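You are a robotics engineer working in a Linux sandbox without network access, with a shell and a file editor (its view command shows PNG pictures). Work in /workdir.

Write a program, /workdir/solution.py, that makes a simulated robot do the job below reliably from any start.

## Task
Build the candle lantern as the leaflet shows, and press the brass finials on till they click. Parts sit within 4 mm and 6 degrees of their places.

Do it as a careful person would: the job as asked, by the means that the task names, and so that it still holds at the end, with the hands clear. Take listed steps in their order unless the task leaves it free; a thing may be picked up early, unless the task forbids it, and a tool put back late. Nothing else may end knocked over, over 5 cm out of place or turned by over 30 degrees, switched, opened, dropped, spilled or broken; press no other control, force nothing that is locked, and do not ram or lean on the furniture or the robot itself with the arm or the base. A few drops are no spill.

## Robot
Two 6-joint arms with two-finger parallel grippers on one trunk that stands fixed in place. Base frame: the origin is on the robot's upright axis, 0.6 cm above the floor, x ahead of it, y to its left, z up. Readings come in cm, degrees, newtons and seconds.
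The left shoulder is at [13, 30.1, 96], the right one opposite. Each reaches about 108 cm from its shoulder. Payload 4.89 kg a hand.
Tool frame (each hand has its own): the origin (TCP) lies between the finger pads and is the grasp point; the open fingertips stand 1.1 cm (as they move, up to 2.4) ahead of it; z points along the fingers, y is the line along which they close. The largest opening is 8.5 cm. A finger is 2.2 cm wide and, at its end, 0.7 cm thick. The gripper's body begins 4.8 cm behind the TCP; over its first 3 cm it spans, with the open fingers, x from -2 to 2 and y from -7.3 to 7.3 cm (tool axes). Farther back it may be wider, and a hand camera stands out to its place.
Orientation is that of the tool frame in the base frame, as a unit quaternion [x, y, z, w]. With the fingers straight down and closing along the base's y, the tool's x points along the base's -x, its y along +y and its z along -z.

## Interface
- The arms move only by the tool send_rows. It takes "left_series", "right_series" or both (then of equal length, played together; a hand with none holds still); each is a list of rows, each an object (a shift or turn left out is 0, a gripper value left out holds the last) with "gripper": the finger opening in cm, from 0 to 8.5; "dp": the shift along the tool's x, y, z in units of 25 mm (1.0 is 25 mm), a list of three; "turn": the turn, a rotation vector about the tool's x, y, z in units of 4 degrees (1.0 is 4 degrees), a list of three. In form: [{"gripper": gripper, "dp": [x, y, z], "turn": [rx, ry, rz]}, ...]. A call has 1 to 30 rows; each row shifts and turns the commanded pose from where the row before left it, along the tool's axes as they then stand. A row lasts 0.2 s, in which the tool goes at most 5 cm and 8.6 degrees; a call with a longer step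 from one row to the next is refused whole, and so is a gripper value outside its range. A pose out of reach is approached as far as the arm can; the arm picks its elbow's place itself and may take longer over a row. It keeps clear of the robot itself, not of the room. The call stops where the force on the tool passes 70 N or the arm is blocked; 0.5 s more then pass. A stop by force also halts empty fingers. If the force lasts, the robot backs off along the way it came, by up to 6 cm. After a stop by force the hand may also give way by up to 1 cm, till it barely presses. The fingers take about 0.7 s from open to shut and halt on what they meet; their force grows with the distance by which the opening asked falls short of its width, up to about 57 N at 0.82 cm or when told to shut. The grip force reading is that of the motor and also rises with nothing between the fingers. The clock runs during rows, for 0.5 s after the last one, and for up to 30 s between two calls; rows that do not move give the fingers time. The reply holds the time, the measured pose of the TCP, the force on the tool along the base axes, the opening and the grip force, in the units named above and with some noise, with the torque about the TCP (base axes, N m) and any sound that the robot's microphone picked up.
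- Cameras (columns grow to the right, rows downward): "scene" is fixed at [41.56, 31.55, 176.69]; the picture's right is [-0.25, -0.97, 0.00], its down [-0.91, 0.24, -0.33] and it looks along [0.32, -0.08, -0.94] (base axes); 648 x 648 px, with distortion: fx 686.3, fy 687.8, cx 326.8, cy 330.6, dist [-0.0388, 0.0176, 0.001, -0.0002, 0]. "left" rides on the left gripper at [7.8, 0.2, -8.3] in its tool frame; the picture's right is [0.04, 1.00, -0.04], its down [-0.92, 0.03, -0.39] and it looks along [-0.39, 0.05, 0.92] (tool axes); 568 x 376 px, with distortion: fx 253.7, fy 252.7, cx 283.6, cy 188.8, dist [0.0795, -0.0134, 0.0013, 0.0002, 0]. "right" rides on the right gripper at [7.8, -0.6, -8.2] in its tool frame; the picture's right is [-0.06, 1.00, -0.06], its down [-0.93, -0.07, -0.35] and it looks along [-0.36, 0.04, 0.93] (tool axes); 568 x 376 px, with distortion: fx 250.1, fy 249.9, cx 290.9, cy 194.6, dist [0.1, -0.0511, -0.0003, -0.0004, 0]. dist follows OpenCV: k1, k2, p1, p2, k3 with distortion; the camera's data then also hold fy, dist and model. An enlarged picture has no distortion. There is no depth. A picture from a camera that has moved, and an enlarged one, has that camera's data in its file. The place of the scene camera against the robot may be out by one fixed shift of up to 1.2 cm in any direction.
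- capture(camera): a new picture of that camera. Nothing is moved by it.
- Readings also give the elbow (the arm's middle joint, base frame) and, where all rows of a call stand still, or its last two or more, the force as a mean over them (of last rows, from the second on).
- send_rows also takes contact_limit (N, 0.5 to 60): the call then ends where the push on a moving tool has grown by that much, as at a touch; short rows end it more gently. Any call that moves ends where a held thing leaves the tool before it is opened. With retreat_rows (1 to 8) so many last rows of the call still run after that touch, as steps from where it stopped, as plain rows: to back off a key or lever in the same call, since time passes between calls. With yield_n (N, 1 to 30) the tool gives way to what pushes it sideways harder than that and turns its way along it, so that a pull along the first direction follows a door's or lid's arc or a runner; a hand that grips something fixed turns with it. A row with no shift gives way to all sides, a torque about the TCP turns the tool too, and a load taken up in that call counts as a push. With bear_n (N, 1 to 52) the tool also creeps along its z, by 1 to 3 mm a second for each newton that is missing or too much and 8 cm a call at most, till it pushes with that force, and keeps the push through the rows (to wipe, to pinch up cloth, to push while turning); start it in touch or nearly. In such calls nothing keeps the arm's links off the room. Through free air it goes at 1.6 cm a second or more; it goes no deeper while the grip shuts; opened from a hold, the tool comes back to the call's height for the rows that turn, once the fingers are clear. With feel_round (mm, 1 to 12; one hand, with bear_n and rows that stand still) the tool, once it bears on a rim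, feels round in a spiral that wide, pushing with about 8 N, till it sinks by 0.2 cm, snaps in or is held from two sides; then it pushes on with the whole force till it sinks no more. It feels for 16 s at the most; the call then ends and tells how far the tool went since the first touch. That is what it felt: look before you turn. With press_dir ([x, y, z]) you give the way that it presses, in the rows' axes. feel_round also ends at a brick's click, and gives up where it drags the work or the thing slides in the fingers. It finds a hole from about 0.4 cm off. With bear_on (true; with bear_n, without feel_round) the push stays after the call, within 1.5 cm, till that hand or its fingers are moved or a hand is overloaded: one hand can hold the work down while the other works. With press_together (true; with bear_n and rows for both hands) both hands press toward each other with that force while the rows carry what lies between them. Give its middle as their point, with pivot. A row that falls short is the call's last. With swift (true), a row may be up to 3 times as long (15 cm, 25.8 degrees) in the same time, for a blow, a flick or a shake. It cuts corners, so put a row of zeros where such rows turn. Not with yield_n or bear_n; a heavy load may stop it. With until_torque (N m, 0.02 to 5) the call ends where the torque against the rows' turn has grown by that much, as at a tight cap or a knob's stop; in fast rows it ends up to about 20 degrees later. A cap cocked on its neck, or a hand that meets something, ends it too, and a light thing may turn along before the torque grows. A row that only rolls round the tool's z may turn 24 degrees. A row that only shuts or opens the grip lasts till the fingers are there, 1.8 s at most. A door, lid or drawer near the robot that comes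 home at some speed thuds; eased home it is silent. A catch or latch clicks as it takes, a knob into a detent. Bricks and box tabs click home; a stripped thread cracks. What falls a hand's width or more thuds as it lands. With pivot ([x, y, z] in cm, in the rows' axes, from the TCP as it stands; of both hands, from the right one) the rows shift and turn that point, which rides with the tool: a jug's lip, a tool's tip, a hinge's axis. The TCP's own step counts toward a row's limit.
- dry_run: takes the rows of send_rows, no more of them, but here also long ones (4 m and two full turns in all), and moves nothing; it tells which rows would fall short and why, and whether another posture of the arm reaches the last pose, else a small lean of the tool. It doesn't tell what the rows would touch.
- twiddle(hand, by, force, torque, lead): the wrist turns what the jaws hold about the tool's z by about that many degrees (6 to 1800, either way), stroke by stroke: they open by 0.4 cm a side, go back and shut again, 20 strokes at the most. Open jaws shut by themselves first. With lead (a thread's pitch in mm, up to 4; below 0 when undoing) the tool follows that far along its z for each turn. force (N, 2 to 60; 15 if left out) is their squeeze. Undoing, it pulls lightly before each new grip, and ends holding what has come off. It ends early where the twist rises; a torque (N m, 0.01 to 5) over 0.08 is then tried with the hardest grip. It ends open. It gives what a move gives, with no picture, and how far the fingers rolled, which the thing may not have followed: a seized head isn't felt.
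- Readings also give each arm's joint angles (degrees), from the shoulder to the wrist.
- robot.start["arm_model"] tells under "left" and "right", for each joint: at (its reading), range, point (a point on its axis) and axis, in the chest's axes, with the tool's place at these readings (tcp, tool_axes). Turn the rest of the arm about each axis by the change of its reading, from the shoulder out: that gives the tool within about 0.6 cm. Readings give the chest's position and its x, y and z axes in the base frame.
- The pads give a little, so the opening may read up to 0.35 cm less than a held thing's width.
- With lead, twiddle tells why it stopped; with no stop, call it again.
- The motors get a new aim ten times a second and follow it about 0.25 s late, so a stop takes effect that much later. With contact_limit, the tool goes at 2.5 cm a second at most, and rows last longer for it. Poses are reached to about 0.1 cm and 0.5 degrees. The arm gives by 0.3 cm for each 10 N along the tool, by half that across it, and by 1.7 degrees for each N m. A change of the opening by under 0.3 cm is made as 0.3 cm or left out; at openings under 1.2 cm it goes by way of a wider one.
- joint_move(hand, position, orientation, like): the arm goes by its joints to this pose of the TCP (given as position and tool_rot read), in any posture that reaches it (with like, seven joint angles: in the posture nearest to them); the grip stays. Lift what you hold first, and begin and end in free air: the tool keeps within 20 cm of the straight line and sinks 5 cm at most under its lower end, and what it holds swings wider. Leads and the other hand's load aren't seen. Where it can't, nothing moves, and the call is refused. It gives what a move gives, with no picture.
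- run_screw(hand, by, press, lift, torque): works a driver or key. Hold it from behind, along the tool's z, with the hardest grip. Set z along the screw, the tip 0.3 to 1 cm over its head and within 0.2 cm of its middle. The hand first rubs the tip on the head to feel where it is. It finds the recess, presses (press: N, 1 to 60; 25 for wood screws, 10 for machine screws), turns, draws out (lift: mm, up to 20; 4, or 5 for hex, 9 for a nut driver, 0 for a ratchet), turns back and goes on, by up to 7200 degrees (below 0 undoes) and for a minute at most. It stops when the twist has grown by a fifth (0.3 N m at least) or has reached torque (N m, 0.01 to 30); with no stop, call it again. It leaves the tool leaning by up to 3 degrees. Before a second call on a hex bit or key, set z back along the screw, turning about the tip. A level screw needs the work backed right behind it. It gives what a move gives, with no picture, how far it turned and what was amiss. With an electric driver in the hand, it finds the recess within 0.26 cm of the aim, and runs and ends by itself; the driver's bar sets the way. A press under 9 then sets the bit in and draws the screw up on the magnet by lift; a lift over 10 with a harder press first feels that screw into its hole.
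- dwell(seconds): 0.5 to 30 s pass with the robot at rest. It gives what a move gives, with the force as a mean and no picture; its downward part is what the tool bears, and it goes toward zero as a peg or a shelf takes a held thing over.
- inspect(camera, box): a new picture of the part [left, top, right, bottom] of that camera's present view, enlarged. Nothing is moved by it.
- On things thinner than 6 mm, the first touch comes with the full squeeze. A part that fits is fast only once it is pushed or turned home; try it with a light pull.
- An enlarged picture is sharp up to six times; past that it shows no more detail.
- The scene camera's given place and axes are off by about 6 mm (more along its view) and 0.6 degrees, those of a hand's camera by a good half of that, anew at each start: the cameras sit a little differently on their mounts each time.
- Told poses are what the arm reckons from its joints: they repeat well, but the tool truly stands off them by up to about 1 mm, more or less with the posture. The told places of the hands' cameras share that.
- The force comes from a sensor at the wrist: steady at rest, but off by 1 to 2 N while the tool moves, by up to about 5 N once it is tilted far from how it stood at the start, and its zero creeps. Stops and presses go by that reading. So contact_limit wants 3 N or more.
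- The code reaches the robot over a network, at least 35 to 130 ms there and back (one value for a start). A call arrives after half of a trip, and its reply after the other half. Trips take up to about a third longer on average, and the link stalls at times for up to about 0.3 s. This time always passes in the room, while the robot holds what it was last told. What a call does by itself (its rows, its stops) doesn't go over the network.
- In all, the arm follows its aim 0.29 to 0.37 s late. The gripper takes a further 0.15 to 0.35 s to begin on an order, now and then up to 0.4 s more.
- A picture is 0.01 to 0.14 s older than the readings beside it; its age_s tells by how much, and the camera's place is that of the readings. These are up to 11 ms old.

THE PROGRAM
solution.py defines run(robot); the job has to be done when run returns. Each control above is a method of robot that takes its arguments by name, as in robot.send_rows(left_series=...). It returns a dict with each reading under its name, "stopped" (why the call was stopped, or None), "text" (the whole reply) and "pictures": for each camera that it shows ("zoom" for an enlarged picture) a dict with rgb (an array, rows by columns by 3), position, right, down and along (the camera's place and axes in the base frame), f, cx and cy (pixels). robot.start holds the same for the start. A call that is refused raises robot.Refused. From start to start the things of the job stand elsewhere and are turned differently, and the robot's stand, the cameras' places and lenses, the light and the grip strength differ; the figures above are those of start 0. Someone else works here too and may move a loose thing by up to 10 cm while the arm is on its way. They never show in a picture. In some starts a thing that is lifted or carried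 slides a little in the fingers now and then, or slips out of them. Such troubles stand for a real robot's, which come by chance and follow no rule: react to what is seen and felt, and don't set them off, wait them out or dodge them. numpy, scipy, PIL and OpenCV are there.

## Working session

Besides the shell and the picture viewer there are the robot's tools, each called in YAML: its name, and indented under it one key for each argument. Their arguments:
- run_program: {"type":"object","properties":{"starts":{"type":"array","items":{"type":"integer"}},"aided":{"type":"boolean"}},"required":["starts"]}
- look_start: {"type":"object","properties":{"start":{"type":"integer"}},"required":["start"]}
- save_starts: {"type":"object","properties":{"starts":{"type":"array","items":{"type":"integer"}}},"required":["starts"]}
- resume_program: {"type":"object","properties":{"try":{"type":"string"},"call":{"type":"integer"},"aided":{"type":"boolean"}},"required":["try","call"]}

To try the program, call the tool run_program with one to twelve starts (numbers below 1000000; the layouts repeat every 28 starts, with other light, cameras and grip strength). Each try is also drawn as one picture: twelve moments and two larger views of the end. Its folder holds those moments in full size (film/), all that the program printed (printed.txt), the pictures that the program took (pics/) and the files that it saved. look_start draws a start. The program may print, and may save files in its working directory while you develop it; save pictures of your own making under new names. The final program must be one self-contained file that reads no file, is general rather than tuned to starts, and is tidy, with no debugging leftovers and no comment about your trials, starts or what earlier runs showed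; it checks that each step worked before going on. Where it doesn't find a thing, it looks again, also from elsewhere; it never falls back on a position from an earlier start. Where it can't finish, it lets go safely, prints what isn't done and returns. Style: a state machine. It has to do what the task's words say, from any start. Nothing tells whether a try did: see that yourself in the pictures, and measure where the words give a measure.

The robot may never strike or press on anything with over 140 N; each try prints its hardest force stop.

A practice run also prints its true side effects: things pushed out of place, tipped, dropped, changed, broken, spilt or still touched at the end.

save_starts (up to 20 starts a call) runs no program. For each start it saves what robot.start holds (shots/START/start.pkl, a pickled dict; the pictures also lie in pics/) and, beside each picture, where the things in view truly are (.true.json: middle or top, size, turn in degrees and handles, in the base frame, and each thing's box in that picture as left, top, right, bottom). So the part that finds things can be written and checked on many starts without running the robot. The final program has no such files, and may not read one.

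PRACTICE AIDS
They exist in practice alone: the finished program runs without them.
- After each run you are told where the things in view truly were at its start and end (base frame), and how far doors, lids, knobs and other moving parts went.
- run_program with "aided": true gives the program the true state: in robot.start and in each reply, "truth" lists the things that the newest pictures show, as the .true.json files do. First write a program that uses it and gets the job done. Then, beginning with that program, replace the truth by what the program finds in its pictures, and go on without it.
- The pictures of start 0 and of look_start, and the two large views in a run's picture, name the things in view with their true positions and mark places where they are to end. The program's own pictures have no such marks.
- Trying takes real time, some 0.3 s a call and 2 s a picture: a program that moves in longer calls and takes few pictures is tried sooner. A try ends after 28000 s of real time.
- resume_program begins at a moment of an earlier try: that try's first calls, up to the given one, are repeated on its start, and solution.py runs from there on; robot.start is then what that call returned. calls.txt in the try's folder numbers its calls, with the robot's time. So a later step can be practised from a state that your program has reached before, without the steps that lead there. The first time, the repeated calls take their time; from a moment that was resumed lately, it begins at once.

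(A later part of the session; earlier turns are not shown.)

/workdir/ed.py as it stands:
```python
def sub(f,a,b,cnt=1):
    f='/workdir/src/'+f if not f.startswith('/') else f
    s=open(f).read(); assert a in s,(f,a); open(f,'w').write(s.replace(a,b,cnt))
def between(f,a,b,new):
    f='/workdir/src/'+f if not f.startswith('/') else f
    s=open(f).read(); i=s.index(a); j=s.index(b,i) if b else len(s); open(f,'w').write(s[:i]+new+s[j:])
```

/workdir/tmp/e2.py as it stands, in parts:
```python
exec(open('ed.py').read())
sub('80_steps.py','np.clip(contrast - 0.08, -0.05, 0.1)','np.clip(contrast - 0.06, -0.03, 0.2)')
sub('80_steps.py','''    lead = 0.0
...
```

run_program:
  starts: [1,3,15,14,2,13,6,8]

```text
start 1: the program ran to its end; ended at 80 s after 38 calls; force stops 0; side effects: none; picture: runs/014_start1/film.png
truly, at the start (base frame, cm): grooved post middle [90.6, 47.2, 83.5], turned -91.0 degrees; grooved post middle [90.5, 41.3, 83.5], turned -91.0 degrees; grooved post middle [84.3, 47.3, 83.5], turned -90.0 degrees; grooved post middle [84.2, 41.5, 83.5], turned -90.0 degrees; teal slat middle [90.0, -10.7, 78.8], turned -91.0 degrees; teal slat middle [83.4, -10.6, 78.8], turned -91.0 degrees; teal slat middle [73.5, -10.4, 78.0], turned -91.0 degrees; teal slat middle [76.0, 44.5, 79.0], turned -91.0 degrees; red slat middle [86.7, -10.6, 78.8], turned -91.0 degrees; red slat middle [80.1, -10.5, 78.8], turned -91.0 degrees; red slat middle [76.9, -10.5, 79.0], turned -91.0 degrees; red slat middle [72.5, 44.6, 78.0], turned -91.0 degrees; pillar candle middle [66.8, 34.6, 80.6], turned -123.0 degrees; lantern top middle [74.1, 3.4, 81.3], turned -91.0 degrees; brass finial middle [80.6, 38.1, 77.8], turned 78.0 degrees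; brass finial middle [74.5, 27.8, 77.8], turned -26.0 degrees
truly, at the end (base frame, cm): grooved post middle [90.6, 47.2, 83.5], turned -91.0 degrees; grooved post middle [90.5, 41.3, 83.5], turned -91.0 degrees; grooved post middle [84.3, 47.3, 83.5], turned -90.0 degrees; grooved post middle [84.2, 41.5, 83.5], turned -90.0 degrees; teal slat middle [90.0, -10.7, 78.8], turned -91.0 degrees; teal slat middle [83.4, -10.6, 78.8], turned -91.0 degrees; teal slat middle [73.5, -10.4, 78.0], turned -91.0 degrees; teal slat middle [76.0, 44.5, 79.0], turned -91.0 degrees; red slat middle [86.7, -10.6, 78.8], turned -91.0 degrees; red slat middle [80.1, -10.5, 78.8], turned -91.0 degrees; red slat middle [76.9, -10.5, 79.0], turned -91.0 degrees; red slat middle [72.5, 44.6, 78.0], turned -91.0 degrees; pillar candle middle [66.8, 34.6, 80.6], turned -123.0 degrees; lantern top middle [74.1, 3.4, 81.3], turned -91.0 degrees; brass finial middle [80.6, 38.1, 77.8], turned 78.0 degrees; brass finial middle [74.5, 27.8, 77.8], turned -26.0 degrees
tiers [ 0.036 -0.073]
Traceback (most recent call last):
  File "solution.py", line 2441, in run
    try: return job.run()  #DEV
                ~~~~~~~^^
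  File "solution.py", line 2174, in run
    state = getattr(self, state.name.lower())()
  File "solution.py", line 2222, in survey
    take_stock(self.cell, self.todo, self.setbacks)
    ~~~~~~~~~~^^^^^^^^^^^^^^^^^^^^^^^^^^^^^^^^^^^^^
  File "solution.py", line 1911, in take_stock
    find_wick(cell, candle)
    ~~~~~~~~~^^^^^^^^^^^^^^
  File "solution.py", line 1948, in find_wick
    candle.T = ends[lead < 0]
               ~~~~^^^^^^^^^^
TypeError: tuple indices must be integers or slices, not numpy.bool

start 3: the program ran to its end; ended at 73 s after 35 calls; force stops 0; side effects: none; picture: runs/014_start3/film.png
truly, at the start (base frame, cm): grooved post middle [93.5, 29.5, 83.3], turned 84.0 degrees; grooved post middle [92.6, 23.9, 83.3], turned 81.0 degrees; grooved post middle [87.4, 30.5, 83.3], turned 81.0 degrees; grooved post middle [86.5, 24.9, 83.3], turned 81.0 degrees; teal slat middle [74.2, -24.7, 79.0], turned -99.0 degrees; teal slat middle [83.7, -26.2, 79.0], turned -99.0 degrees; teal slat middle [77.4, -25.2, 79.0], turned -99.0 degrees; teal slat middle [80.9, 28.6, 79.0], turned 81.0 degrees; red slat middle [80.5, -25.7, 79.0], turned -99.0 degrees; red slat middle [69.3, -24.4, 79.0], turned -104.0 degrees; red slat middle [86.9, -26.8, 79.0], turned -99.0 degrees; red slat middle [77.7, 29.2, 79.0], turned 81.0 degrees; pillar candle middle [88.4, 44.0, 78.1], turned 173.0 degrees; lantern top middle [71.3, -10.5, 81.2], turned 160.0 degrees; brass finial middle [88.2, 18.7, 77.8], turned 124.0 degrees; brass finial middle [72.7, -1.3, 77.8], turned -50.0 degrees
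truly, at the end (base frame, cm): grooved post middle [93.5, 29.5, 83.3], turned 84.0 degrees; grooved post middle [92.6, 23.9, 83.3], turned 81.0 degrees; grooved post middle [87.4, 30.5, 83.3], turned 81.0 degrees; grooved post middle [86.5, 24.9, 83.3], turned 81.0 degrees; teal slat middle [74.2, -24.7, 79.0], turned -99.0 degrees; teal slat middle [83.7, -26.2, 79.0], turned -99.0 degrees; teal slat middle [77.4, -25.2, 79.0], turned -99.0 degrees; teal slat middle [80.9, 28.6, 79.0], turned 81.0 degrees; red slat middle [80.5, -25.7, 79.0], turned -99.0 degrees; red slat middle [69.3, -24.4, 79.0], turned -104.0 degrees; red slat middle [86.9, -26.8, 79.0], turned -99.0 degrees; red slat middle [77.7, 29.2, 79.0], turned 81.0 degrees; pillar candle middle [88.4, 44.0, 78.1], turned 173.0 degrees; lantern top middle [71.3, -10.5, 81.2], turned 160.0 degrees; brass finial middle [88.2, 18.7, 77.8], turned 124.0 degrees; brass finial middle [72.7, -1.3, 77.8], turned -50.0 degrees
tiers [ 0.048 -0.085]
Traceback (most recent call last):
  File "solution.py", line 2441, in run
    try: return job.run()  #DEV
                ~~~~~~~^^
  File "solution.py", line 2174, in run
    state = getattr(self, state.name.lower())()
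  File "solution.py", line 2222, in survey
    take_stock(self.cell, self.todo, self.setbacks)
    ~~~~~~~~~~^^^^^^^^^^^^^^^^^^^^^^^^^^^^^^^^^^^^^
  File "solution.py", line 1911, in take_stock
    find_wick(cell, candle)
    ~~~~~~~~~^^^^^^^^^^^^^^
  File "solution.py", line 1948, in find_wick
    candle.T = ends[lead < 0]
               ~~~~^^^^^^^^^^
TypeError: tuple indices must be integers or slices, not numpy.bool

start 15: the program ran to its end; ended at 77 s after 37 calls; force stops 0; side effects: none; picture: runs/014_start15/film.png
truly, at the start (base frame, cm): grooved post middle [77.4, 69.2, 83.6], turned 98.0 degrees; grooved post middle [78.2, 63.6, 83.6], turned 98.0 degrees; grooved post middle [71.4, 68.3, 83.6], turned 98.0 degrees; grooved post middle [72.2, 62.8, 83.6], turned -81.0 degrees; teal slat middle [89.0, 14.6, 79.4], turned 96.0 degrees; teal slat middle [81.3, 13.5, 79.4], turned 98.0 degrees; teal slat middle [78.2, 13.0, 79.4], turned -82.0 degrees; teal slat middle [84.5, 13.9, 79.4], turned -82.0 degrees; red slat middle [65.8, 64.7, 79.4], turned -82.0 degrees; red slat middle [70.1, 12.4, 79.4], turned -81.0 degrees; red slat middle [75.1, 12.6, 79.4], turned 98.0 degrees; red slat middle [62.6, 64.2, 79.4], turned 98.0 degrees; pillar candle middle [90.9, 70.1, 78.4], turned -84.0 degrees; lantern top middle [68.6, 25.5, 81.5], turned 87.0 degrees; brass finial middle [66.8, 58.4, 78.2], turned -172.0 degrees; brass finial middle [69.1, 34.9, 78.2], turned 64.0 degrees
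truly, at the end (base frame, cm): grooved post middle [77.4, 69.2, 83.6], turned 98.0 degrees; grooved post middle [78.2, 63.6, 83.6], turned 98.0 degrees; grooved post middle [71.4, 68.3, 83.6], turned 98.0 degrees; grooved post middle [72.2, 62.8, 83.6], turned -81.0 degrees; teal slat middle [89.0, 14.6, 79.4], turned 96.0 degrees; teal slat middle [81.3, 13.5, 79.4], turned 98.0 degrees; teal slat middle [78.2, 13.0, 79.4], turned -82.0 degrees; teal slat middle [84.5, 13.9, 79.4], turned -82.0 degrees; red slat middle [65.8, 64.7, 79.4], turned -82.0 degrees; red slat middle [70.1, 12.4, 79.4], turned -81.0 degrees; red slat middle [75.1, 12.6, 79.4], turned 98.0 degrees; red slat middle [62.6, 64.2, 79.4], turned 98.0 degrees; pillar candle middle [90.9, 70.1, 78.4], turned -84.0 degrees; lantern top middle [68.6, 25.5, 81.5], turned 87.0 degrees; brass finial middle [66.8, 58.4, 78.2], turned -172.0 degrees; brass finial middle [69.1, 34.9, 78.2], turned 64.0 degrees
tiers [ 0.04  -0.084]
Traceback (most recent call last):
  File "solution.py", line 2441, in run
    try: return job.run()  #DEV
                ~~~~~~~^^
  File "solution.py", line 2174, in run
    state = getattr(self, state.name.lower())()
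  File "solution.py", line 2222, in survey
    take_stock(self.cell, self.todo, self.setbacks)
    ~~~~~~~~~~^^^^^^^^^^^^^^^^^^^^^^^^^^^^^^^^^^^^^
  File "solution.py", line 1911, in take_stock
    find_wick(cell, candle)
    ~~~~~~~~~^^^^^^^^^^^^^^
  File "solution.py", line 1948, in find_wick
    candle.T = ends[lead < 0]
               ~~~~^^^^^^^^^^
TypeError: tuple indices must be integers or slices, not numpy.bool

start 14: the program ran to its end; ended at 79 s after 37 calls; force stops 0; side effects: none; picture: runs/014_start14/film.png
truly, at the start (base frame, cm): grooved post middle [81.3, 55.3, 84.6], turned 97.0 degrees; grooved post middle [82.0, 49.6, 84.6], turned -84.0 degrees; grooved post middle [75.1, 54.5, 84.6], turned -170.0 degrees; grooved post middle [75.8, 48.9, 84.6], turned -86.0 degrees; teal slat middle [64.0, 49.5, 80.3], turned -83.0 degrees; teal slat middle [71.4, 50.2, 80.3], turned -69.0 degrees; teal slat middle [74.6, -2.9, 80.3], turned 97.0 degrees; teal slat middle [87.4, -1.3, 80.3], turned 97.0 degrees; red slat middle [84.2, -1.7, 80.3], turned -83.0 degrees; red slat middle [79.7, -1.7, 80.3], turned 97.0 degrees; red slat middle [77.8, -2.5, 80.3], turned 97.0 degrees; red slat middle [90.6, -0.9, 80.3], turned -83.0 degrees; pillar candle middle [84.9, 61.6, 81.8], turned -71.0 degrees; lantern top middle [69.4, 8.9, 82.5], turned 39.0 degrees; brass finial middle [68.3, 42.7, 79.1], turned 16.0 degrees; brass finial middle [69.6, 33.7, 79.1], turned -131.0 degrees
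truly, at the end (base frame, cm): grooved post middle [81.3, 55.3, 84.6], turned 97.0 degrees; grooved post middle [82.0, 49.6, 84.6], turned -84.0 degrees; grooved post middle [75.1, 54.5, 84.6], turned -170.0 degrees; grooved post middle [75.8, 48.9, 84.6], turned -86.0 degrees; teal slat middle [64.0, 49.5, 80.3], turned -83.0 degrees; teal slat middle [71.4, 50.2, 80.3], turned -69.0 degrees; teal slat middle [74.6, -2.9, 80.3], turned 97.0 degrees; teal slat middle [87.4, -1.3, 80.3], turned 97.0 degrees; red slat middle [84.2, -1.7, 80.3], turned -83.0 degrees; red slat middle [79.7, -1.7, 80.3], turned 97.0 degrees; red slat middle [77.8, -2.5, 80.3], turned 97.0 degrees; red slat middle [90.6, -0.9, 80.3], turned -83.0 degrees; pillar candle middle [84.9, 61.6, 81.8], turned -71.0 degrees; lantern top middle [69.4, 8.9, 82.5], turned 39.0 degrees; brass finial middle [68.3, 42.7, 79.1], turned 16.0 degrees; brass finial middle [69.6, 33.7, 79.1], turned -131.0 degrees
tiers [ 0.055 -0.093]
Traceback (most recent call last):
  File "solution.py", line 2441, in run
    try: return job.run()  #DEV
                ~~~~~~~^^
  File "solution.py", line 2174, in run
    state = getattr(self, state.name.lower())()
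  File "solution.py", line 2222, in survey
    take_stock(self.cell, self.todo, self.setbacks)
    ~~~~~~~~~~^^^^^^^^^^^^^^^^^^^^^^^^^^^^^^^^^^^^^
  File "solution.py", line 1911, in take_stock
    find_wick(cell, candle)
    ~~~~~~~~~^^^^^^^^^^^^^^
  File "solution.py", line 1948, in find_wick
    candle.T = ends[lead < 0]
               ~~~~^^^^^^^^^^
TypeError: tuple indices must be integers or slices, not numpy.bool

start 2: the program ran to its end; ended at 67 s after 34 calls; force stops 0; side effects: none; picture: runs/014_start2/film.png
truly, at the start (base frame, cm): grooved post middle [96.6, 29.6, 83.5], turned 77.0 degrees; grooved post middle [95.3, 23.8, 83.5], turned 77.0 degrees; grooved post middle [90.3, 31.0, 83.5], turned 77.0 degrees; grooved post middle [88.9, 25.2, 83.5], turned 77.0 degrees; teal slat middle [72.7, -26.2, 79.0], turned -103.0 degrees; teal slat middle [80.0, 30.3, 79.0], turned 77.0 degrees; teal slat middle [82.6, -28.5, 79.0], turned 77.0 degrees; teal slat middle [76.0, -27.0, 79.0], turned -103.0 degrees; red slat middle [83.3, 29.5, 79.0], turned 77.0 degrees; red slat middle [67.6, -27.0, 79.0], turned -99.0 degrees; red slat middle [85.9, -29.2, 79.0], turned -103.0 degrees; red slat middle [79.3, -27.7, 79.0], turned 77.0 degrees; pillar candle middle [85.1, 16.2, 80.6], turned -91.0 degrees; lantern top middle [69.5, -10.9, 81.3], turned 150.0 degrees; brass finial middle [85.8, 36.3, 77.7], turned 97.0 degrees; brass finial middle [73.2, 3.4, 77.7], turned -178.0 degrees
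truly, at the end (base frame, cm): grooved post middle [96.6, 29.6, 83.5], turned 77.0 degrees; grooved post middle [95.3, 23.8, 83.5], turned 77.0 degrees; grooved post middle [90.3, 31.0, 83.5], turned 77.0 degrees; grooved post middle [88.9, 25.2, 83.5], turned 77.0 degrees; teal slat middle [72.7, -26.2, 79.0], turned -103.0 degrees; teal slat middle [80.0, 30.3, 79.0], turned 77.0 degrees; teal slat middle [82.6, -28.5, 79.0], turned 77.0 degrees; teal slat middle [76.0, -27.0, 79.0], turned -103.0 degrees; red slat middle [83.3, 29.5, 79.0], turned 77.0 degrees; red slat middle [67.6, -27.0, 79.0], turned -99.0 degrees; red slat middle [85.9, -29.2, 79.0], turned -103.0 degrees; red slat middle [79.3, -27.7, 79.0], turned 77.0 degrees; pillar candle middle [85.1, 16.2, 80.6], turned -91.0 degrees; lantern top middle [69.5, -10.9, 81.3], turned 150.0 degrees; brass finial middle [85.8, 36.3, 77.7], turned 97.0 degrees; brass finial middle [73.2, 3.4, 77.7], turned -178.0 degrees
tiers [ 0.05  -0.096]
Traceback (most recent call last):
  File "solution.py", line 2441, in run
    try: return job.run()  #DEV
                ~~~~~~~^^
  File "solution.py", line 2174, in run
    state = getattr(self, state.name.lower())()
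  File "solution.py", line 2222, in survey
    take_stock(self.cell, self.todo, self.setbacks)
    ~~~~~~~~~~^^^^^^^^^^^^^^^^^^^^^^^^^^^^^^^^^^^^^
  File "solution.py", line 1911, in take_stock
    find_wick(cell, candle)
    ~~~~~~~~~^^^^^^^^^^^^^^
  File "solution.py", line 1948, in find_wick
    candle.T = ends[lead < 0]
               ~~~~^^^^^^^^^^
TypeError: tuple indices must be integers or slices, not numpy.bool

start 13: the program ran to its end; ended at 72 s after 35 calls; force stops 0; side effects: none; picture: runs/014_start13/film.png
truly, at the start (base frame, cm): grooved post middle [96.4, 25.0, 83.7], turned 77.0 degrees; grooved post middle [95.0, 19.3, 83.7], turned 77.0 degrees; grooved post middle [90.2, 26.4, 83.7], turned 77.0 degrees; grooved post middle [88.9, 20.7, 83.7], turned 77.0 degrees; teal slat middle [72.6, -29.5, 79.3], turned -103.0 degrees; teal slat middle [79.1, -31.0, 79.3], turned 77.0 degrees; teal slat middle [69.4, -28.7, 79.3], turned 77.0 degrees; teal slat middle [78.5, 25.9, 79.3], turned -104.0 degrees; red slat middle [82.3, -31.7, 79.3], turned 77.0 degrees; red slat middle [75.8, -31.6, 79.3], turned 73.0 degrees; red slat middle [85.6, -32.5, 79.3], turned -103.0 degrees; red slat middle [81.8, 24.1, 79.3], turned -108.0 degrees; pillar candle middle [72.7, 27.7, 80.8], turned 130.0 degrees; lantern top middle [69.2, -14.9, 81.6], turned 92.0 degrees; brass finial middle [94.4, 30.3, 78.1], turned -152.0 degrees; brass finial middle [75.3, 4.2, 78.1], turned 139.0 degrees
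truly, at the end (base frame, cm): grooved post middle [96.4, 25.0, 83.7], turned 77.0 degrees; grooved post middle [95.0, 19.3, 83.7], turned 77.0 degrees; grooved post middle [90.2, 26.4, 83.7], turned 77.0 degrees; grooved post middle [88.9, 20.7, 83.7], turned 77.0 degrees; teal slat middle [72.6, -29.5, 79.3], turned -103.0 degrees; teal slat middle [79.1, -31.0, 79.3], turned 77.0 degrees; teal slat middle [69.4, -28.7, 79.3], turned 77.0 degrees; teal slat middle [78.5, 25.9, 79.3], turned -104.0 degrees; red slat middle [82.3, -31.7, 79.3], turned 77.0 degrees; red slat middle [75.8, -31.6, 79.3], turned 73.0 degrees; red slat middle [85.6, -32.5, 79.3], turned -103.0 degrees; red slat middle [81.8, 24.1, 79.3], turned -108.0 degrees; pillar candle middle [72.7, 27.7, 80.8], turned 130.0 degrees; lantern top middle [69.2, -14.9, 81.6], turned 92.0 degrees; brass finial middle [94.4, 30.3, 78.1], turned -152.0 degrees; brass finial middle [75.3, 4.2, 78.1], turned 139.0 degrees
tiers [ 0.043 -0.09 ]
Traceback (most recent call last):
  File "solution.py", line 2441, in run
    try: return job.run()  #DEV
                ~~~~~~~^^
  File "solution.py", line 2174, in run
    state = getattr(self, state.name.lower())()
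  File "solution.py", line 2222, in survey
    take_stock(self.cell, self.todo, self.setbacks)
    ~~~~~~~~~~^^^^^^^^^^^^^^^^^^^^^^^^^^^^^^^^^^^^^
  File "solution.py", line 1911, in take_stock
    find_wick(cell, candle)
    ~~~~~~~~~^^^^^^^^^^^^^^
  File "solution.py", line 1948, in find_wick
    candle.T = ends[lead < 0]
               ~~~~^^^^^^^^^^
TypeError: tuple indices must be integers or slices, not numpy.bool

start 6: the program ran to its end; ended at 67 s after 36 calls; force stops 0; side effects: none; picture: runs/014_start6/film.png
truly, at the start (base frame, cm): grooved post middle [88.3, 50.3, 82.7], turned 91.0 degrees; grooved post middle [88.4, 44.7, 82.7], turned 91.0 degrees; grooved post middle [82.2, 50.2, 82.7], turned 91.0 degrees; grooved post middle [82.3, 44.6, 82.7], turned 91.0 degrees; red slat middle [91.7, -5.8, 78.4], turned 91.0 degrees; red slat middle [72.9, 47.2, 78.4], turned 91.0 degrees; red slat middle [85.3, -6.0, 78.4], turned -89.0 degrees; red slat middle [75.7, -6.1, 78.4], turned 91.0 degrees; teal slat middle [88.5, -5.9, 78.4], turned 91.0 degrees; teal slat middle [82.1, -6.0, 78.4], turned -89.0 degrees; teal slat middle [78.9, -6.1, 78.4], turned 91.0 degrees; teal slat middle [76.1, 47.3, 78.4], turned 91.0 degrees; pillar candle middle [66.9, 48.0, 80.0], turned -166.0 degrees; lantern top middle [72.3, 6.9, 80.6], turned 22.0 degrees; brass finial middle [92.9, 42.7, 77.3], turned -51.0 degrees; brass finial middle [79.8, 33.4, 77.3], turned 126.0 degrees
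truly, at the end (base frame, cm): grooved post middle [88.3, 50.3, 82.7], turned 91.0 degrees; grooved post middle [88.4, 44.7, 82.7], turned 91.0 degrees; grooved post middle [82.2, 50.2, 82.7], turned 91.0 degrees; grooved post middle [82.3, 44.6, 82.7], turned 91.0 degrees; red slat middle [91.7, -5.8, 78.4], turned 91.0 degrees; red slat middle [72.9, 47.2, 78.4], turned 91.0 degrees; red slat middle [85.3, -6.0, 78.4], turned -89.0 degrees; red slat middle [75.7, -6.1, 78.4], turned 91.0 degrees; teal slat middle [88.5, -5.9, 78.4], turned 91.0 degrees; teal slat middle [82.1, -6.0, 78.4], turned -89.0 degrees; teal slat middle [78.9, -6.1, 78.4], turned 91.0 degrees; teal slat middle [76.1, 47.3, 78.4], turned 91.0 degrees; pillar candle middle [66.9, 48.0, 80.0], turned -166.0 degrees; lantern top middle [72.3, 6.9, 80.6], turned 22.0 degrees; brass finial middle [92.9, 42.7, 77.3], turned -51.0 degrees; brass finial middle [79.8, 33.4, 77.3], turned 126.0 degrees
tiers [-0.056  0.049]
Traceback (most recent call last):
  File "solution.py", line 2441, in run
    try: return job.run()  #DEV
                ~~~~~~~^^
  File "solution.py", line 2174, in run
    state = getattr(self, state.name.lower())()
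  File "solution.py", line 2222, in survey
    take_stock(self.cell, self.todo, self.setbacks)
    ~~~~~~~~~~^^^^^^^^^^^^^^^^^^^^^^^^^^^^^^^^^^^^^
  File "solution.py", line 1911, in take_stock
    find_wick(cell, candle)
    ~~~~~~~~~^^^^^^^^^^^^^^
  File "solution.py", line 1948, in find_wick
    candle.T = ends[lead < 0]
               ~~~~^^^^^^^^^^
TypeError: tuple indices must be integers or slices, not numpy.bool

start 8: the program ran to its end; ended at 71 s after 36 calls; force stops 0; side effects: none; picture: runs/014_start8/film.png
truly, at the start (base frame, cm): grooved post middle [72.1, 76.7, 84.9], turned 105.0 degrees; grooved post middle [73.6, 70.9, 84.9], turned 105.0 degrees; grooved post middle [65.8, 75.0, 84.9], turned 105.0 degrees; grooved post middle [67.3, 69.3, 84.9], turned 105.0 degrees; teal slat middle [76.7, 16.3, 80.3], turned 105.0 degrees; teal slat middle [79.4, 19.0, 80.3], turned -77.0 degrees; teal slat middle [74.9, 15.6, 80.3], turned 104.0 degrees; teal slat middle [60.3, 70.5, 80.3], turned 105.0 degrees; red slat middle [86.0, 20.3, 80.3], turned 102.0 degrees; red slat middle [83.2, 18.0, 80.3], turned -75.0 degrees; red slat middle [89.8, 19.8, 80.3], turned 105.0 degrees; red slat middle [55.7, 68.1, 80.3], turned 94.0 degrees; pillar candle middle [74.1, 62.3, 81.9], turned -106.0 degrees; lantern top middle [66.9, 28.7, 82.7], turned 121.0 degrees; brass finial middle [67.2, 62.4, 79.1], turned -28.0 degrees; brass finial middle [61.5, 45.9, 79.1], turned 42.0 degrees
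truly, at the end (base frame, cm): grooved post middle [72.1, 76.7, 84.9], turned 105.0 degrees; grooved post middle [73.6, 70.9, 84.9], turned 105.0 degrees; grooved post middle [65.8, 75.0, 84.9], turned 105.0 degrees; grooved post middle [67.3, 69.3, 84.9], turned 105.0 degrees; teal slat middle [76.7, 16.3, 80.3], turned 105.0 degrees; teal slat middle [79.4, 19.0, 80.3], turned -77.0 degrees; teal slat middle [74.9, 15.6, 80.3], turned 104.0 degrees; teal slat middle [60.3, 70.5, 80.3], turned 105.0 degrees; red slat middle [86.0, 20.3, 80.3], turned 102.0 degrees; red slat middle [83.2, 18.0, 80.3], turned -75.0 degrees; red slat middle [89.8, 19.8, 80.3], turned 105.0 degrees; red slat middle [55.7, 68.1, 80.3], turned 94.0 degrees; pillar candle middle [74.1, 62.3, 81.9], turned -106.0 degrees; lantern top middle [66.9, 28.7, 82.7], turned 121.0 degrees; brass finial middle [67.2, 62.4, 79.1], turned -28.0 degrees; brass finial middle [61.5, 45.9, 79.1], turned 42.0 degrees
tiers [ 0.049 -0.083]
Traceback (most recent call last):
  File "solution.py", line 2441, in run
    try: return job.run()  #DEV
                ~~~~~~~^^
  File "solution.py", line 2174, in run
    state = getattr(self, state.name.lower())()
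  File "solution.py", line 2222, in survey
    take_stock(self.cell, self.todo, self.setbacks)
    ~~~~~~~~~~^^^^^^^^^^^^^^^^^^^^^^^^^^^^^^^^^^^^^
  File "solution.py", line 1911, in take_stock
    find_wick(cell, candle)
    ~~~~~~~~~^^^^^^^^^^^^^^
  File "solution.py", line 1948, in find_wick
    candle.T = ends[lead < 0]
               ~~~~^^^^^^^^^^
TypeError: tuple indices must be integers or slices, not numpy.bool
```

```bash
cd /workdir && python3 - <<'E'
exec(open('ed.py').read())
sub('80_steps.py','candle.T = ends[lead < 0]','candle.T = ends[0] if lead >= 0 else ends[1]')
E
cat src/*.py > solution.py; grep -H wick runs/014_*/log.txt | cut -c1-100
```

```text
runs/014_start1/log.txt:38 50 wick scene 0.1599999964237213
runs/014_start13/log.txt:35 44 wick scene 0.3400000035762787
runs/014_start14/log.txt:37 48 wick scene 0.12999999523162842
runs/014_start15/log.txt:35 43 wick scene 0.009999999776482582
runs/014_start15/log.txt:37 77 wick left 0.03999999910593033
runs/014_start2/log.txt:34 41 wick scene 0.2199999988079071
runs/014_start3/log.txt:35 42 wick scene 0.029999999329447746
runs/014_start3/log.txt:35 42 wick scene 0.6700000166893005
runs/014_start6/log.txt:36 43 wick scene 0.12999999523162842
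runs/014_start8/log.txt:36 43 wick scene 0.15000000596046448
```

run_program:
  starts: [3]

```text
start 3: the program ran to its end; ended at 710 s after 378 calls; force stops 0; side effects: none; picture: runs/015_start3/film.png
truly, at the start (base frame, cm): grooved post middle [93.5, 29.5, 83.3], turned 84.0 degrees; grooved post middle [92.6, 23.9, 83.3], turned 81.0 degrees; grooved post middle [87.4, 30.5, 83.3], turned 81.0 degrees; grooved post middle [86.5, 24.9, 83.3], turned 81.0 degrees; teal slat middle [74.2, -24.7, 79.0], turned -99.0 degrees; teal slat middle [83.7, -26.2, 79.0], turned -99.0 degrees; teal slat middle [77.4, -25.2, 79.0], turned -99.0 degrees; teal slat middle [80.9, 28.6, 79.0], turned 81.0 degrees; red slat middle [80.5, -25.7, 79.0], turned -99.0 degrees; red slat middle [69.3, -24.4, 79.0], turned -104.0 degrees; red slat middle [86.9, -26.8, 79.0], turned -99.0 degrees; red slat middle [77.7, 29.2, 79.0], turned 81.0 degrees; pillar candle middle [88.4, 44.0, 78.1], turned 173.0 degrees; lantern top middle [71.3, -10.5, 81.2], turned 160.0 degrees; brass finial middle [88.2, 18.7, 77.8], turned 124.0 degrees; brass finial middle [72.7, -1.3, 77.8], turned -50.0 degrees
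truly, at the end (base frame, cm): grooved post middle [81.4, 7.8, 83.5], turned 81.0 degrees; grooved post middle [91.2, 6.2, 83.5], turned 81.0 degrees; grooved post middle [79.9, -2.0, 83.5], turned 81.0 degrees; grooved post middle [89.6, -3.5, 83.5], turned 81.0 degrees; teal slat middle [90.4, 1.4, 81.3], turned -99.0 degrees; teal slat middle [80.6, 2.9, 81.3], turned -99.0 degrees; teal slat middle [84.7, -2.8, 81.3], turned 171.0 degrees; teal slat middle [86.3, 7.0, 81.3], turned -9.0 degrees; red slat middle [84.7, -2.8, 85.6], turned 171.0 degrees; red slat middle [90.4, 1.4, 85.6], turned -99.0 degrees; red slat middle [80.7, 2.8, 85.6], turned -99.0 degrees; red slat middle [86.3, 7.0, 85.6], turned -9.0 degrees; pillar candle middle [85.5, 2.2, 82.8], turned -27.0 degrees; lantern top middle [85.5, 2.1, 91.3], turned -99.0 degrees; brass finial middle [81.4, 7.8, 90.0], turned 164.0 degrees; brass finial middle [89.6, -3.5, 90.0], turned -123.0 degrees
tiers [ 0.048 -0.086]
The lantern is built, and all four finials clicked.
t 710 n 378 cpu 79
```

View /workdir/runs/015_start3/film.png

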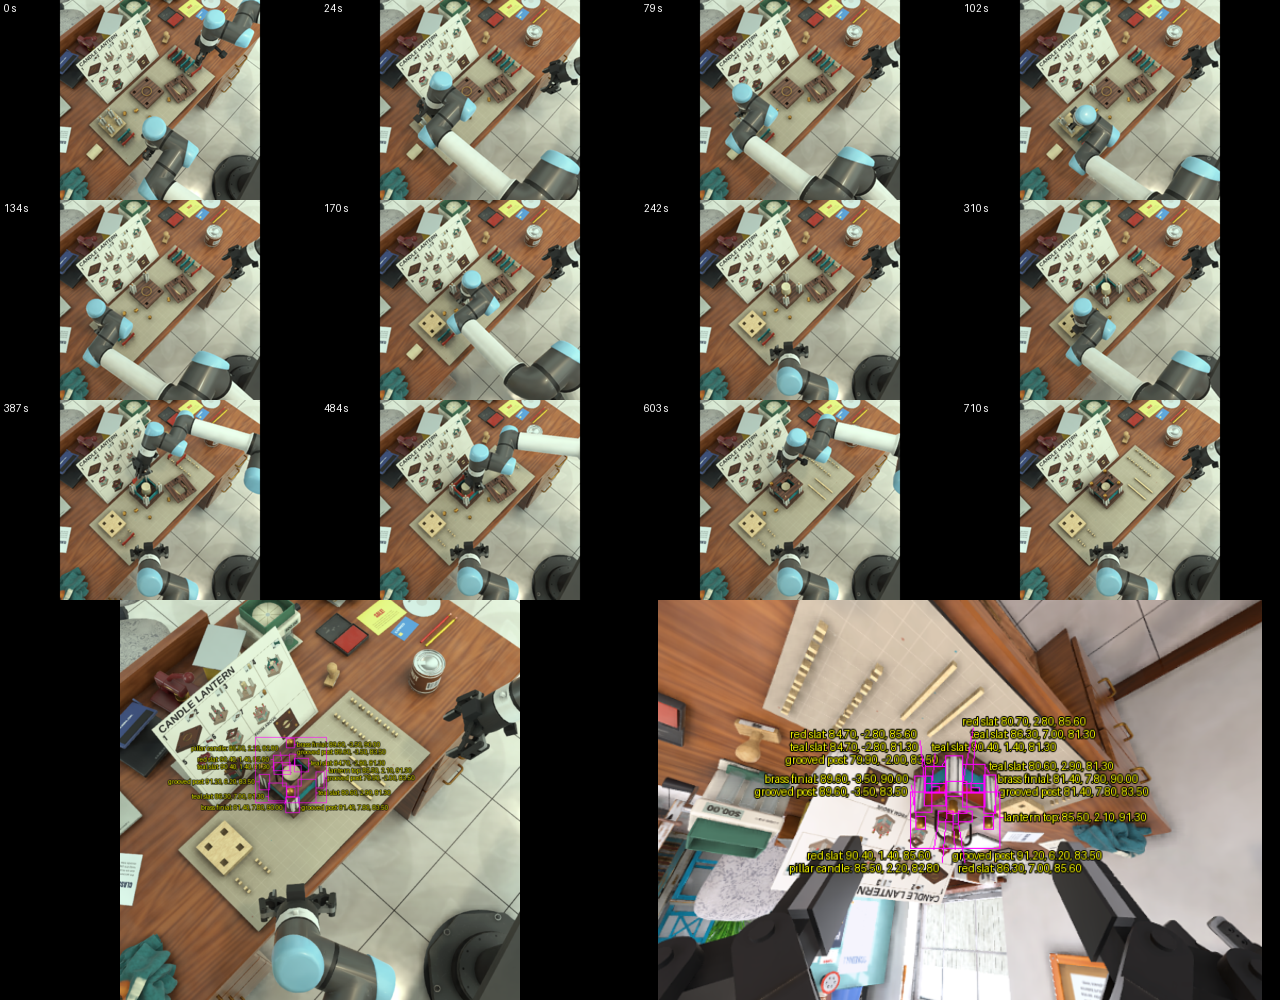

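run_program:
  starts: [1,15,14,2,13,6,8]

```text
start 1: the program ran to its end; ended at 1357 s after 612 calls; force stops 0; side effects: none; picture: runs/016_start1/film.png
truly, at the start (base frame, cm): grooved post middle [90.6, 47.2, 83.5], turned -91.0 degrees; grooved post middle [90.5, 41.3, 83.5], turned -91.0 degrees; grooved post middle [84.3, 47.3, 83.5], turned -90.0 degrees; grooved post middle [84.2, 41.5, 83.5], turned -90.0 degrees; teal slat middle [90.0, -10.7, 78.8], turned -91.0 degrees; teal slat middle [83.4, -10.6, 78.8], turned -91.0 degrees; teal slat middle [73.5, -10.4, 78.0], turned -91.0 degrees; teal slat middle [76.0, 44.5, 79.0], turned -91.0 degrees; red slat middle [86.7, -10.6, 78.8], turned -91.0 degrees; red slat middle [80.1, -10.5, 78.8], turned -91.0 degrees; red slat middle [76.9, -10.5, 79.0], turned -91.0 degrees; red slat middle [72.5, 44.6, 78.0], turned -91.0 degrees; pillar candle middle [66.8, 34.6, 80.6], turned -123.0 degrees; lantern top middle [74.1, 3.4, 81.3], turned -91.0 degrees; brass finial middle [80.6, 38.1, 77.8], turned 78.0 degrees; brass finial middle [74.5, 27.8, 77.8], turned -26.0 degrees
truly, at the end (base frame, cm): grooved post middle [81.3, 13.3, 83.7], turned -92.0 degrees; grooved post middle [91.6, 23.2, 83.7], turned -92.0 degrees; grooved post middle [81.5, 23.4, 83.7], turned -91.0 degrees; grooved post middle [91.4, 13.1, 83.7], turned -92.0 degrees; teal slat middle [86.3, 13.2, 81.4], turned 179.0 degrees; teal slat middle [81.4, 18.4, 81.4], turned 89.0 degrees; teal slat middle [86.5, 23.3, 81.4], turned 178.0 degrees; teal slat middle [91.5, 18.1, 81.4], turned 89.0 degrees; red slat middle [91.5, 18.2, 85.8], turned 89.0 degrees; red slat middle [86.5, 23.3, 85.8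], turned 179.0 degrees; red slat middle [81.5, 18.4, 85.8], turned 89.0 degrees; red slat middle [86.3, 13.3, 85.8], turned 179.0 degrees; pillar candle middle [86.5, 18.3, 82.9], turned -127.0 degrees; lantern top middle [86.4, 18.3, 91.6], turned -91.0 degrees; brass finial middle [81.5, 23.4, 90.3], turned 28.0 degrees; brass finial middle [81.3, 13.3, 90.3], turned 34.0 degrees
tiers [ 0.036 -0.073]
163 pick: stopped in row 26 (right hand): the arm was blocked (forearm on something outside); the commanded pose is now the measured one
187 pick: the fingers did not close on the teal slat
223 pick: the teal slat is not where it was
The lantern is built, and all four finials clicked.
t 1357 n 612 cpu 203

start 15: the program ran to its end; ended at 720 s after 391 calls; force stops 0; side effects: none; picture: runs/016_start15/film.png
truly, at the start (base frame, cm): grooved post middle [77.4, 69.2, 83.6], turned 98.0 degrees; grooved post middle [78.2, 63.6, 83.6], turned 98.0 degrees; grooved post middle [71.4, 68.3, 83.6], turned 98.0 degrees; grooved post middle [72.2, 62.8, 83.6], turned -81.0 degrees; teal slat middle [89.0, 14.6, 79.4], turned 96.0 degrees; teal slat middle [81.3, 13.5, 79.4], turned 98.0 degrees; teal slat middle [78.2, 13.0, 79.4], turned -82.0 degrees; teal slat middle [84.5, 13.9, 79.4], turned -82.0 degrees; red slat middle [65.8, 64.7, 79.4], turned -82.0 degrees; red slat middle [70.1, 12.4, 79.4], turned -81.0 degrees; red slat middle [75.1, 12.6, 79.4], turned 98.0 degrees; red slat middle [62.6, 64.2, 79.4], turned 98.0 degrees; pillar candle middle [90.9, 70.1, 78.4], turned -84.0 degrees; lantern top middle [68.6, 25.5, 81.5], turned 87.0 degrees; brass finial middle [66.8, 58.4, 78.2], turned -172.0 degrees; brass finial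 middle [69.1, 34.9, 78.2], turned 64.0 degrees
truly, at the end (base frame, cm): grooved post middle [73.6, 35.5, 83.8], turned 98.0 degrees; grooved post middle [83.2, 36.9, 83.8], turned 98.0 degrees; grooved post middle [72.2, 45.1, 83.8], turned 99.0 degrees; grooved post middle [81.8, 46.5, 83.8], turned -82.0 degrees; teal slat middle [72.9, 40.3, 81.6], turned -82.0 degrees; teal slat middle [77.0, 45.8, 81.6], turned -172.0 degrees; teal slat middle [82.5, 41.7, 81.6], turned 99.0 degrees; teal slat middle [78.4, 36.2, 81.6], turned 9.0 degrees; red slat middle [82.5, 41.7, 85.8], turned -82.0 degrees; red slat middle [78.4, 36.2, 85.8], turned 8.0 degrees; red slat middle [77.0, 45.8, 85.8], turned -172.0 degrees; red slat middle [73.0, 40.3, 85.8], turned 98.0 degrees; pillar candle middle [77.7, 41.1, 83.1], turned -43.0 degrees; lantern top middle [77.7, 41.0, 91.4], turned 99.0 degrees; brass finial middle [72.2, 45.1, 90.2], turned -160.0 degrees; brass finial middle [73.6, 35.5, 90.2], turned 179.0 degrees
tiers [ 0.039 -0.082]
The lantern is built, and all four finials clicked.
t 720 n 391 cpu 89

start 14: the program ran to its end; ended at 744 s after 404 calls; force stops 0; side effects: none; picture: runs/016_start14/film.png
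truly, at the start (base frame, cm): grooved post middle [81.3, 55.3, 84.6], turned 97.0 degrees; grooved post middle [82.0, 49.6, 84.6], turned -84.0 degrees; grooved post middle [75.1, 54.5, 84.6], turned -170.0 degrees; grooved post middle [75.8, 48.9, 84.6], turned -86.0 degrees; teal slat middle [64.0, 49.5, 80.3], turned -83.0 degrees; teal slat middle [71.4, 50.2, 80.3], turned -69.0 degrees; teal slat middle [74.6, -2.9, 80.3], turned 97.0 degrees; teal slat middle [87.4, -1.3, 80.3], turned 97.0 degrees; red slat middle [84.2, -1.7, 80.3], turned -83.0 degrees; red slat middle [79.7, -1.7, 80.3], turned 97.0 degrees; red slat middle [77.8, -2.5, 80.3], turned 97.0 degrees; red slat middle [90.6, -0.9, 80.3], turned -83.0 degrees; pillar candle middle [84.9, 61.6, 81.8], turned -71.0 degrees; lantern top middle [69.4, 8.9, 82.5], turned 39.0 degrees; brass finial middle [68.3, 42.7, 79.1], turned 16.0 degrees; brass finial middle [69.6, 33.7, 79.1], turned -131.0 degrees
truly, at the end (base frame, cm): grooved post middle [75.5, 30.8, 84.8], turned 97.0 degrees; grooved post middle [85.3, 32.0, 84.8], turned -83.0 degrees; grooved post middle [76.7, 21.0, 84.8], turned -173.0 degrees; grooved post middle [86.5, 22.2, 84.8], turned -83.0 degrees; teal slat middle [81.6, 21.6, 82.6], turned -173.0 degrees; teal slat middle [80.4, 31.4, 82.6], turned 7.0 degrees; teal slat middle [85.9, 27.1, 82.6], turned 97.0 degrees; teal slat middle [76.1, 25.9, 82.6], turned 97.0 degrees; red slat middle [86.0, 27.2, 86.9], turned -83.0 degrees; red slat middle [80.5, 31.5, 86.9], turned -173.0 degrees; red slat middle [76.1, 25.9, 86.9], turned 97.0 degrees; red slat middle [81.6, 21.6, 86.9], turned 7.0 degrees; pillar candle middle [81.0, 26.5, 84.1], turned -100.0 degrees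; lantern top middle [81.0, 26.5, 92.6], turned -83.0 degrees; brass finial middle [76.7, 21.0, 91.4], turned 135.0 degrees; brass finial middle [75.5, 30.8, 91.4], turned 153.0 degrees
tiers [ 0.056 -0.094]
99 pick: the candle is not where it was
299 pick: the finial is not where it was
369 carry: the left hand has no free way
369 carry: the left hand has no free way
The lantern is built, and all four finials clicked.
t 744 n 404 cpu 115

start 2: the program ran to its end; ended at 833 s after 422 calls; force stops 0; side effects: none; picture: runs/016_start2/film.png
truly, at the start (base frame, cm): grooved post middle [96.6, 29.6, 83.5], turned 77.0 degrees; grooved post middle [95.3, 23.8, 83.5], turned 77.0 degrees; grooved post middle [90.3, 31.0, 83.5], turned 77.0 degrees; grooved post middle [88.9, 25.2, 83.5], turned 77.0 degrees; teal slat middle [72.7, -26.2, 79.0], turned -103.0 degrees; teal slat middle [80.0, 30.3, 79.0], turned 77.0 degrees; teal slat middle [82.6, -28.5, 79.0], turned 77.0 degrees; teal slat middle [76.0, -27.0, 79.0], turned -103.0 degrees; red slat middle [83.3, 29.5, 79.0], turned 77.0 degrees; red slat middle [67.6, -27.0, 79.0], turned -99.0 degrees; red slat middle [85.9, -29.2, 79.0], turned -103.0 degrees; red slat middle [79.3, -27.7, 79.0], turned 77.0 degrees; pillar candle middle [85.1, 16.2, 80.6], turned -91.0 degrees; lantern top middle [69.5, -10.9, 81.3], turned 150.0 degrees; brass finial middle [85.8, 36.3, 77.7], turned 97.0 degrees; brass finial middle [73.2, 3.4, 77.7], turned -178.0 degrees
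truly, at the end (base frame, cm): grooved post middle [82.3, 7.5, 83.7], turned 77.0 degrees; grooved post middle [92.4, 5.2, 83.7], turned 77.0 degrees; grooved post middle [80.0, -2.7, 83.7], turned 77.0 degrees; grooved post middle [90.1, -5.0, 83.7], turned 77.0 degrees; teal slat middle [91.3, 0.1, 81.4], turned 77.0 degrees; teal slat middle [87.4, 6.3, 81.4], turned -13.0 degrees; teal slat middle [81.1, 2.5, 81.4], turned 77.0 degrees; teal slat middle [85.0, -3.8, 81.4], turned 167.0 degrees; red slat middle [87.4, 6.3, 85.9], turned -13.0 degrees; red slat middle [91.3, 0.1, 85.9], turned 77.0 degrees; red slat middle [81.1, 2.4, 85.9], turned -103.0 degrees; red slat middle [85.1, -3.9, 85.9], turned -13.0 degrees; pillar candle middle [86.2, 1.3, 83.0], turned -91.0 degrees; lantern top middle [86.3, 1.2, 91.9], turned -103.0 degrees; brass finial middle [80.0, -2.7, 90.6], turned 143.0 degrees; brass finial middle [82.3, 7.5, 90.6], turned -154.0 degrees
tiers [ 0.05  -0.096]
360 pick: the fingers touched something on their way to the finial
The lantern is built, and all four finials clicked.
t 833 n 422 cpu 96

start 13: the program ran to its end; ended at 742 s after 400 calls; force stops 0; side effects: none; picture: runs/016_start13/film.png
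truly, at the start (base frame, cm): grooved post middle [96.4, 25.0, 83.7], turned 77.0 degrees; grooved post middle [95.0, 19.3, 83.7], turned 77.0 degrees; grooved post middle [90.2, 26.4, 83.7], turned 77.0 degrees; grooved post middle [88.9, 20.7, 83.7], turned 77.0 degrees; teal slat middle [72.6, -29.5, 79.3], turned -103.0 degrees; teal slat middle [79.1, -31.0, 79.3], turned 77.0 degrees; teal slat middle [69.4, -28.7, 79.3], turned 77.0 degrees; teal slat middle [78.5, 25.9, 79.3], turned -104.0 degrees; red slat middle [82.3, -31.7, 79.3], turned 77.0 degrees; red slat middle [75.8, -31.6, 79.3], turned 73.0 degrees; red slat middle [85.6, -32.5, 79.3], turned -103.0 degrees; red slat middle [81.8, 24.1, 79.3], turned -108.0 degrees; pillar candle middle [72.7, 27.7, 80.8], turned 130.0 degrees; lantern top middle [69.2, -14.9, 81.6], turned 92.0 degrees; brass finial middle [94.4, 30.3, 78.1], turned -152.0 degrees; brass finial middle [75.3, 4.2, 78.1], turned 139.0 degrees
truly, at the end (base frame, cm): grooved post middle [82.2, 3.4, 83.9], turned 78.0 degrees; grooved post middle [92.1, 1.2, 83.9], turned 78.0 degrees; grooved post middle [80.0, -6.5, 83.9], turned 77.0 degrees; grooved post middle [89.9, -8.7, 83.9], turned 77.0 degrees; teal slat middle [84.9, -7.7, 81.6], turned 168.0 degrees; teal slat middle [81.1, -1.5, 81.6], turned 77.0 degrees; teal slat middle [91.1, -3.8, 81.6], turned 77.0 degrees; teal slat middle [87.2, 2.3, 81.6], turned 168.0 degrees; red slat middle [81.1, -1.6, 86.0], turned 77.0 degrees; red slat middle [91.0, -3.8, 86.0], turned 77.0 degrees; red slat middle [85.0, -7.6, 86.0], turned 168.0 degrees; red slat middle [87.2, 2.3, 86.0], turned 167.0 degrees; pillar candle middle [86.1, -2.7, 83.2], turned 124.0 degrees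; lantern top middle [86.1, -2.7, 91.9], turned 77.0 degrees; brass finial middle [82.2, 3.4, 90.6], turned -154.0 degrees; brass finial middle [80.0, -6.5, 90.6], turned -124.0 degrees
tiers [ 0.043 -0.09 ]
The lantern is built, and all four finials clicked.
t 742 n 400 cpu 103

start 6: the program ran to its end; ended at 806 s after 401 calls; force stops 0; side effects: none; picture: runs/016_start6/film.png
truly, at the start (base frame, cm): grooved post middle [88.3, 50.3, 82.7], turned 91.0 degrees; grooved post middle [88.4, 44.7, 82.7], turned 91.0 degrees; grooved post middle [82.2, 50.2, 82.7], turned 91.0 degrees; grooved post middle [82.3, 44.6, 82.7], turned 91.0 degrees; red slat middle [91.7, -5.8, 78.4], turned 91.0 degrees; red slat middle [72.9, 47.2, 78.4], turned 91.0 degrees; red slat middle [85.3, -6.0, 78.4], turned -89.0 degrees; red slat middle [75.7, -6.1, 78.4], turned 91.0 degrees; teal slat middle [88.5, -5.9, 78.4], turned 91.0 degrees; teal slat middle [82.1, -6.0, 78.4], turned -89.0 degrees; teal slat middle [78.9, -6.1, 78.4], turned 91.0 degrees; teal slat middle [76.1, 47.3, 78.4], turned 91.0 degrees; pillar candle middle [66.9, 48.0, 80.0], turned -166.0 degrees; lantern top middle [72.3, 6.9, 80.6], turned 22.0 degrees; brass finial middle [92.9, 42.7, 77.3], turned -51.0 degrees; brass finial middle [79.8, 33.4, 77.3], turned 126.0 degrees
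truly, at the end (base frame, cm): grooved post middle [80.8, 17.5, 82.9], turned 91.0 degrees; grooved post middle [90.4, 27.5, 82.9], turned 91.0 degrees; grooved post middle [80.6, 27.3, 82.9], turned 91.0 degrees; grooved post middle [90.5, 17.7, 82.9], turned 91.0 degrees; red slat middle [80.7, 22.3, 80.7], turned -89.0 degrees; red slat middle [85.6, 17.6, 80.7], turned 1.0 degrees; red slat middle [85.5, 27.4, 80.7], turned 1.0 degrees; red slat middle [90.5, 22.6, 80.7], turned 91.0 degrees; teal slat middle [80.7, 22.4, 85.0], turned 91.0 degrees; teal slat middle [85.5, 27.4, 85.0], turned 1.0 degrees; teal slat middle [90.5, 22.6, 85.0], turned 91.0 degrees; teal slat middle [85.7, 17.6, 85.0], turned 1.0 degrees; pillar candle middle [85.5, 22.5, 82.2], turned 174.0 degrees; lantern top middle [85.6, 22.5, 90.6], turned -89.0 degrees; brass finial middle [74.9, 49.7, 77.5], turned 89.0 degrees; brass finial middle [80.1, 33.6, 77.3], turned -145.0 degrees
tiers [-0.057  0.05 ]
309 carry: the left arm fell short by 5.9 cm and 2 degrees
310 carry: the left arm fell short by 5.9 cm and 2 degrees
311 survey: the part slipped out of the fingers
331 pick: the left arm fell short by 11.7 cm and 10 degrees
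354 pick: the fingers did not close on the finial
372 pick: the finial is not where it was
399 pick: the fingers touched something on their way to the finial
Not done: 3 x finial not put in.
t 806 n 401 cpu 115

start 8: the program ran to its end; ended at 688 s after 383 calls; force stops 0; side effects: none; picture: runs/016_start8/film.png
truly, at the start (base frame, cm): grooved post middle [72.1, 76.7, 84.9], turned 105.0 degrees; grooved post middle [73.6, 70.9, 84.9], turned 105.0 degrees; grooved post middle [65.8, 75.0, 84.9], turned 105.0 degrees; grooved post middle [67.3, 69.3, 84.9], turned 105.0 degrees; teal slat middle [76.7, 16.3, 80.3], turned 105.0 degrees; teal slat middle [79.4, 19.0, 80.3], turned -77.0 degrees; teal slat middle [74.9, 15.6, 80.3], turned 104.0 degrees; teal slat middle [60.3, 70.5, 80.3], turned 105.0 degrees; red slat middle [86.0, 20.3, 80.3], turned 102.0 degrees; red slat middle [83.2, 18.0, 80.3], turned -75.0 degrees; red slat middle [89.8, 19.8, 80.3], turned 105.0 degrees; red slat middle [55.7, 68.1, 80.3], turned 94.0 degrees; pillar candle middle [74.1, 62.3, 81.9], turned -106.0 degrees; lantern top middle [66.9, 28.7, 82.7], turned 121.0 degrees; brass finial middle [67.2, 62.4, 79.1], turned -28.0 degrees; brass finial middle [61.5, 45.9, 79.1], turned 42.0 degrees
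truly, at the end (base frame, cm): grooved post middle [72.3, 40.5, 85.1], turned 105.0 degrees; grooved post middle [79.7, 53.2, 85.1], turned 105.0 degrees; grooved post middle [69.6, 50.5, 85.1], turned 105.0 degrees; grooved post middle [82.3, 43.1, 85.1], turned 105.0 degrees; teal slat middle [74.7, 51.8, 82.7], turned -165.0 degrees; teal slat middle [77.3, 41.8, 82.7], turned 15.0 degrees; teal slat middle [71.0, 45.5, 82.7], turned -75.0 degrees; teal slat middle [80.9, 48.2, 82.7], turned 105.0 degrees; red slat middle [71.0, 45.5, 87.3], turned -75.0 degrees; red slat middle [77.3, 41.8, 87.3], turned 15.0 degrees; red slat middle [74.7, 51.8, 87.3], turned -165.0 degrees; red slat middle [81.0, 48.2, 87.3], turned 105.0 degrees; pillar candle middle [76.0, 46.8, 84.3], turned -119.0 degrees; lantern top middle [76.0, 46.8, 93.2], turned -75.0 degrees; brass finial middle [82.3, 43.1, 91.9], turned -66.0 degrees; brass finial middle [69.6, 50.5, 91.9], turned -144.0 degrees
tiers [ 0.049 -0.083]
The lantern is built, and all four finials clicked.
t 688 n 383 cpu 79
```

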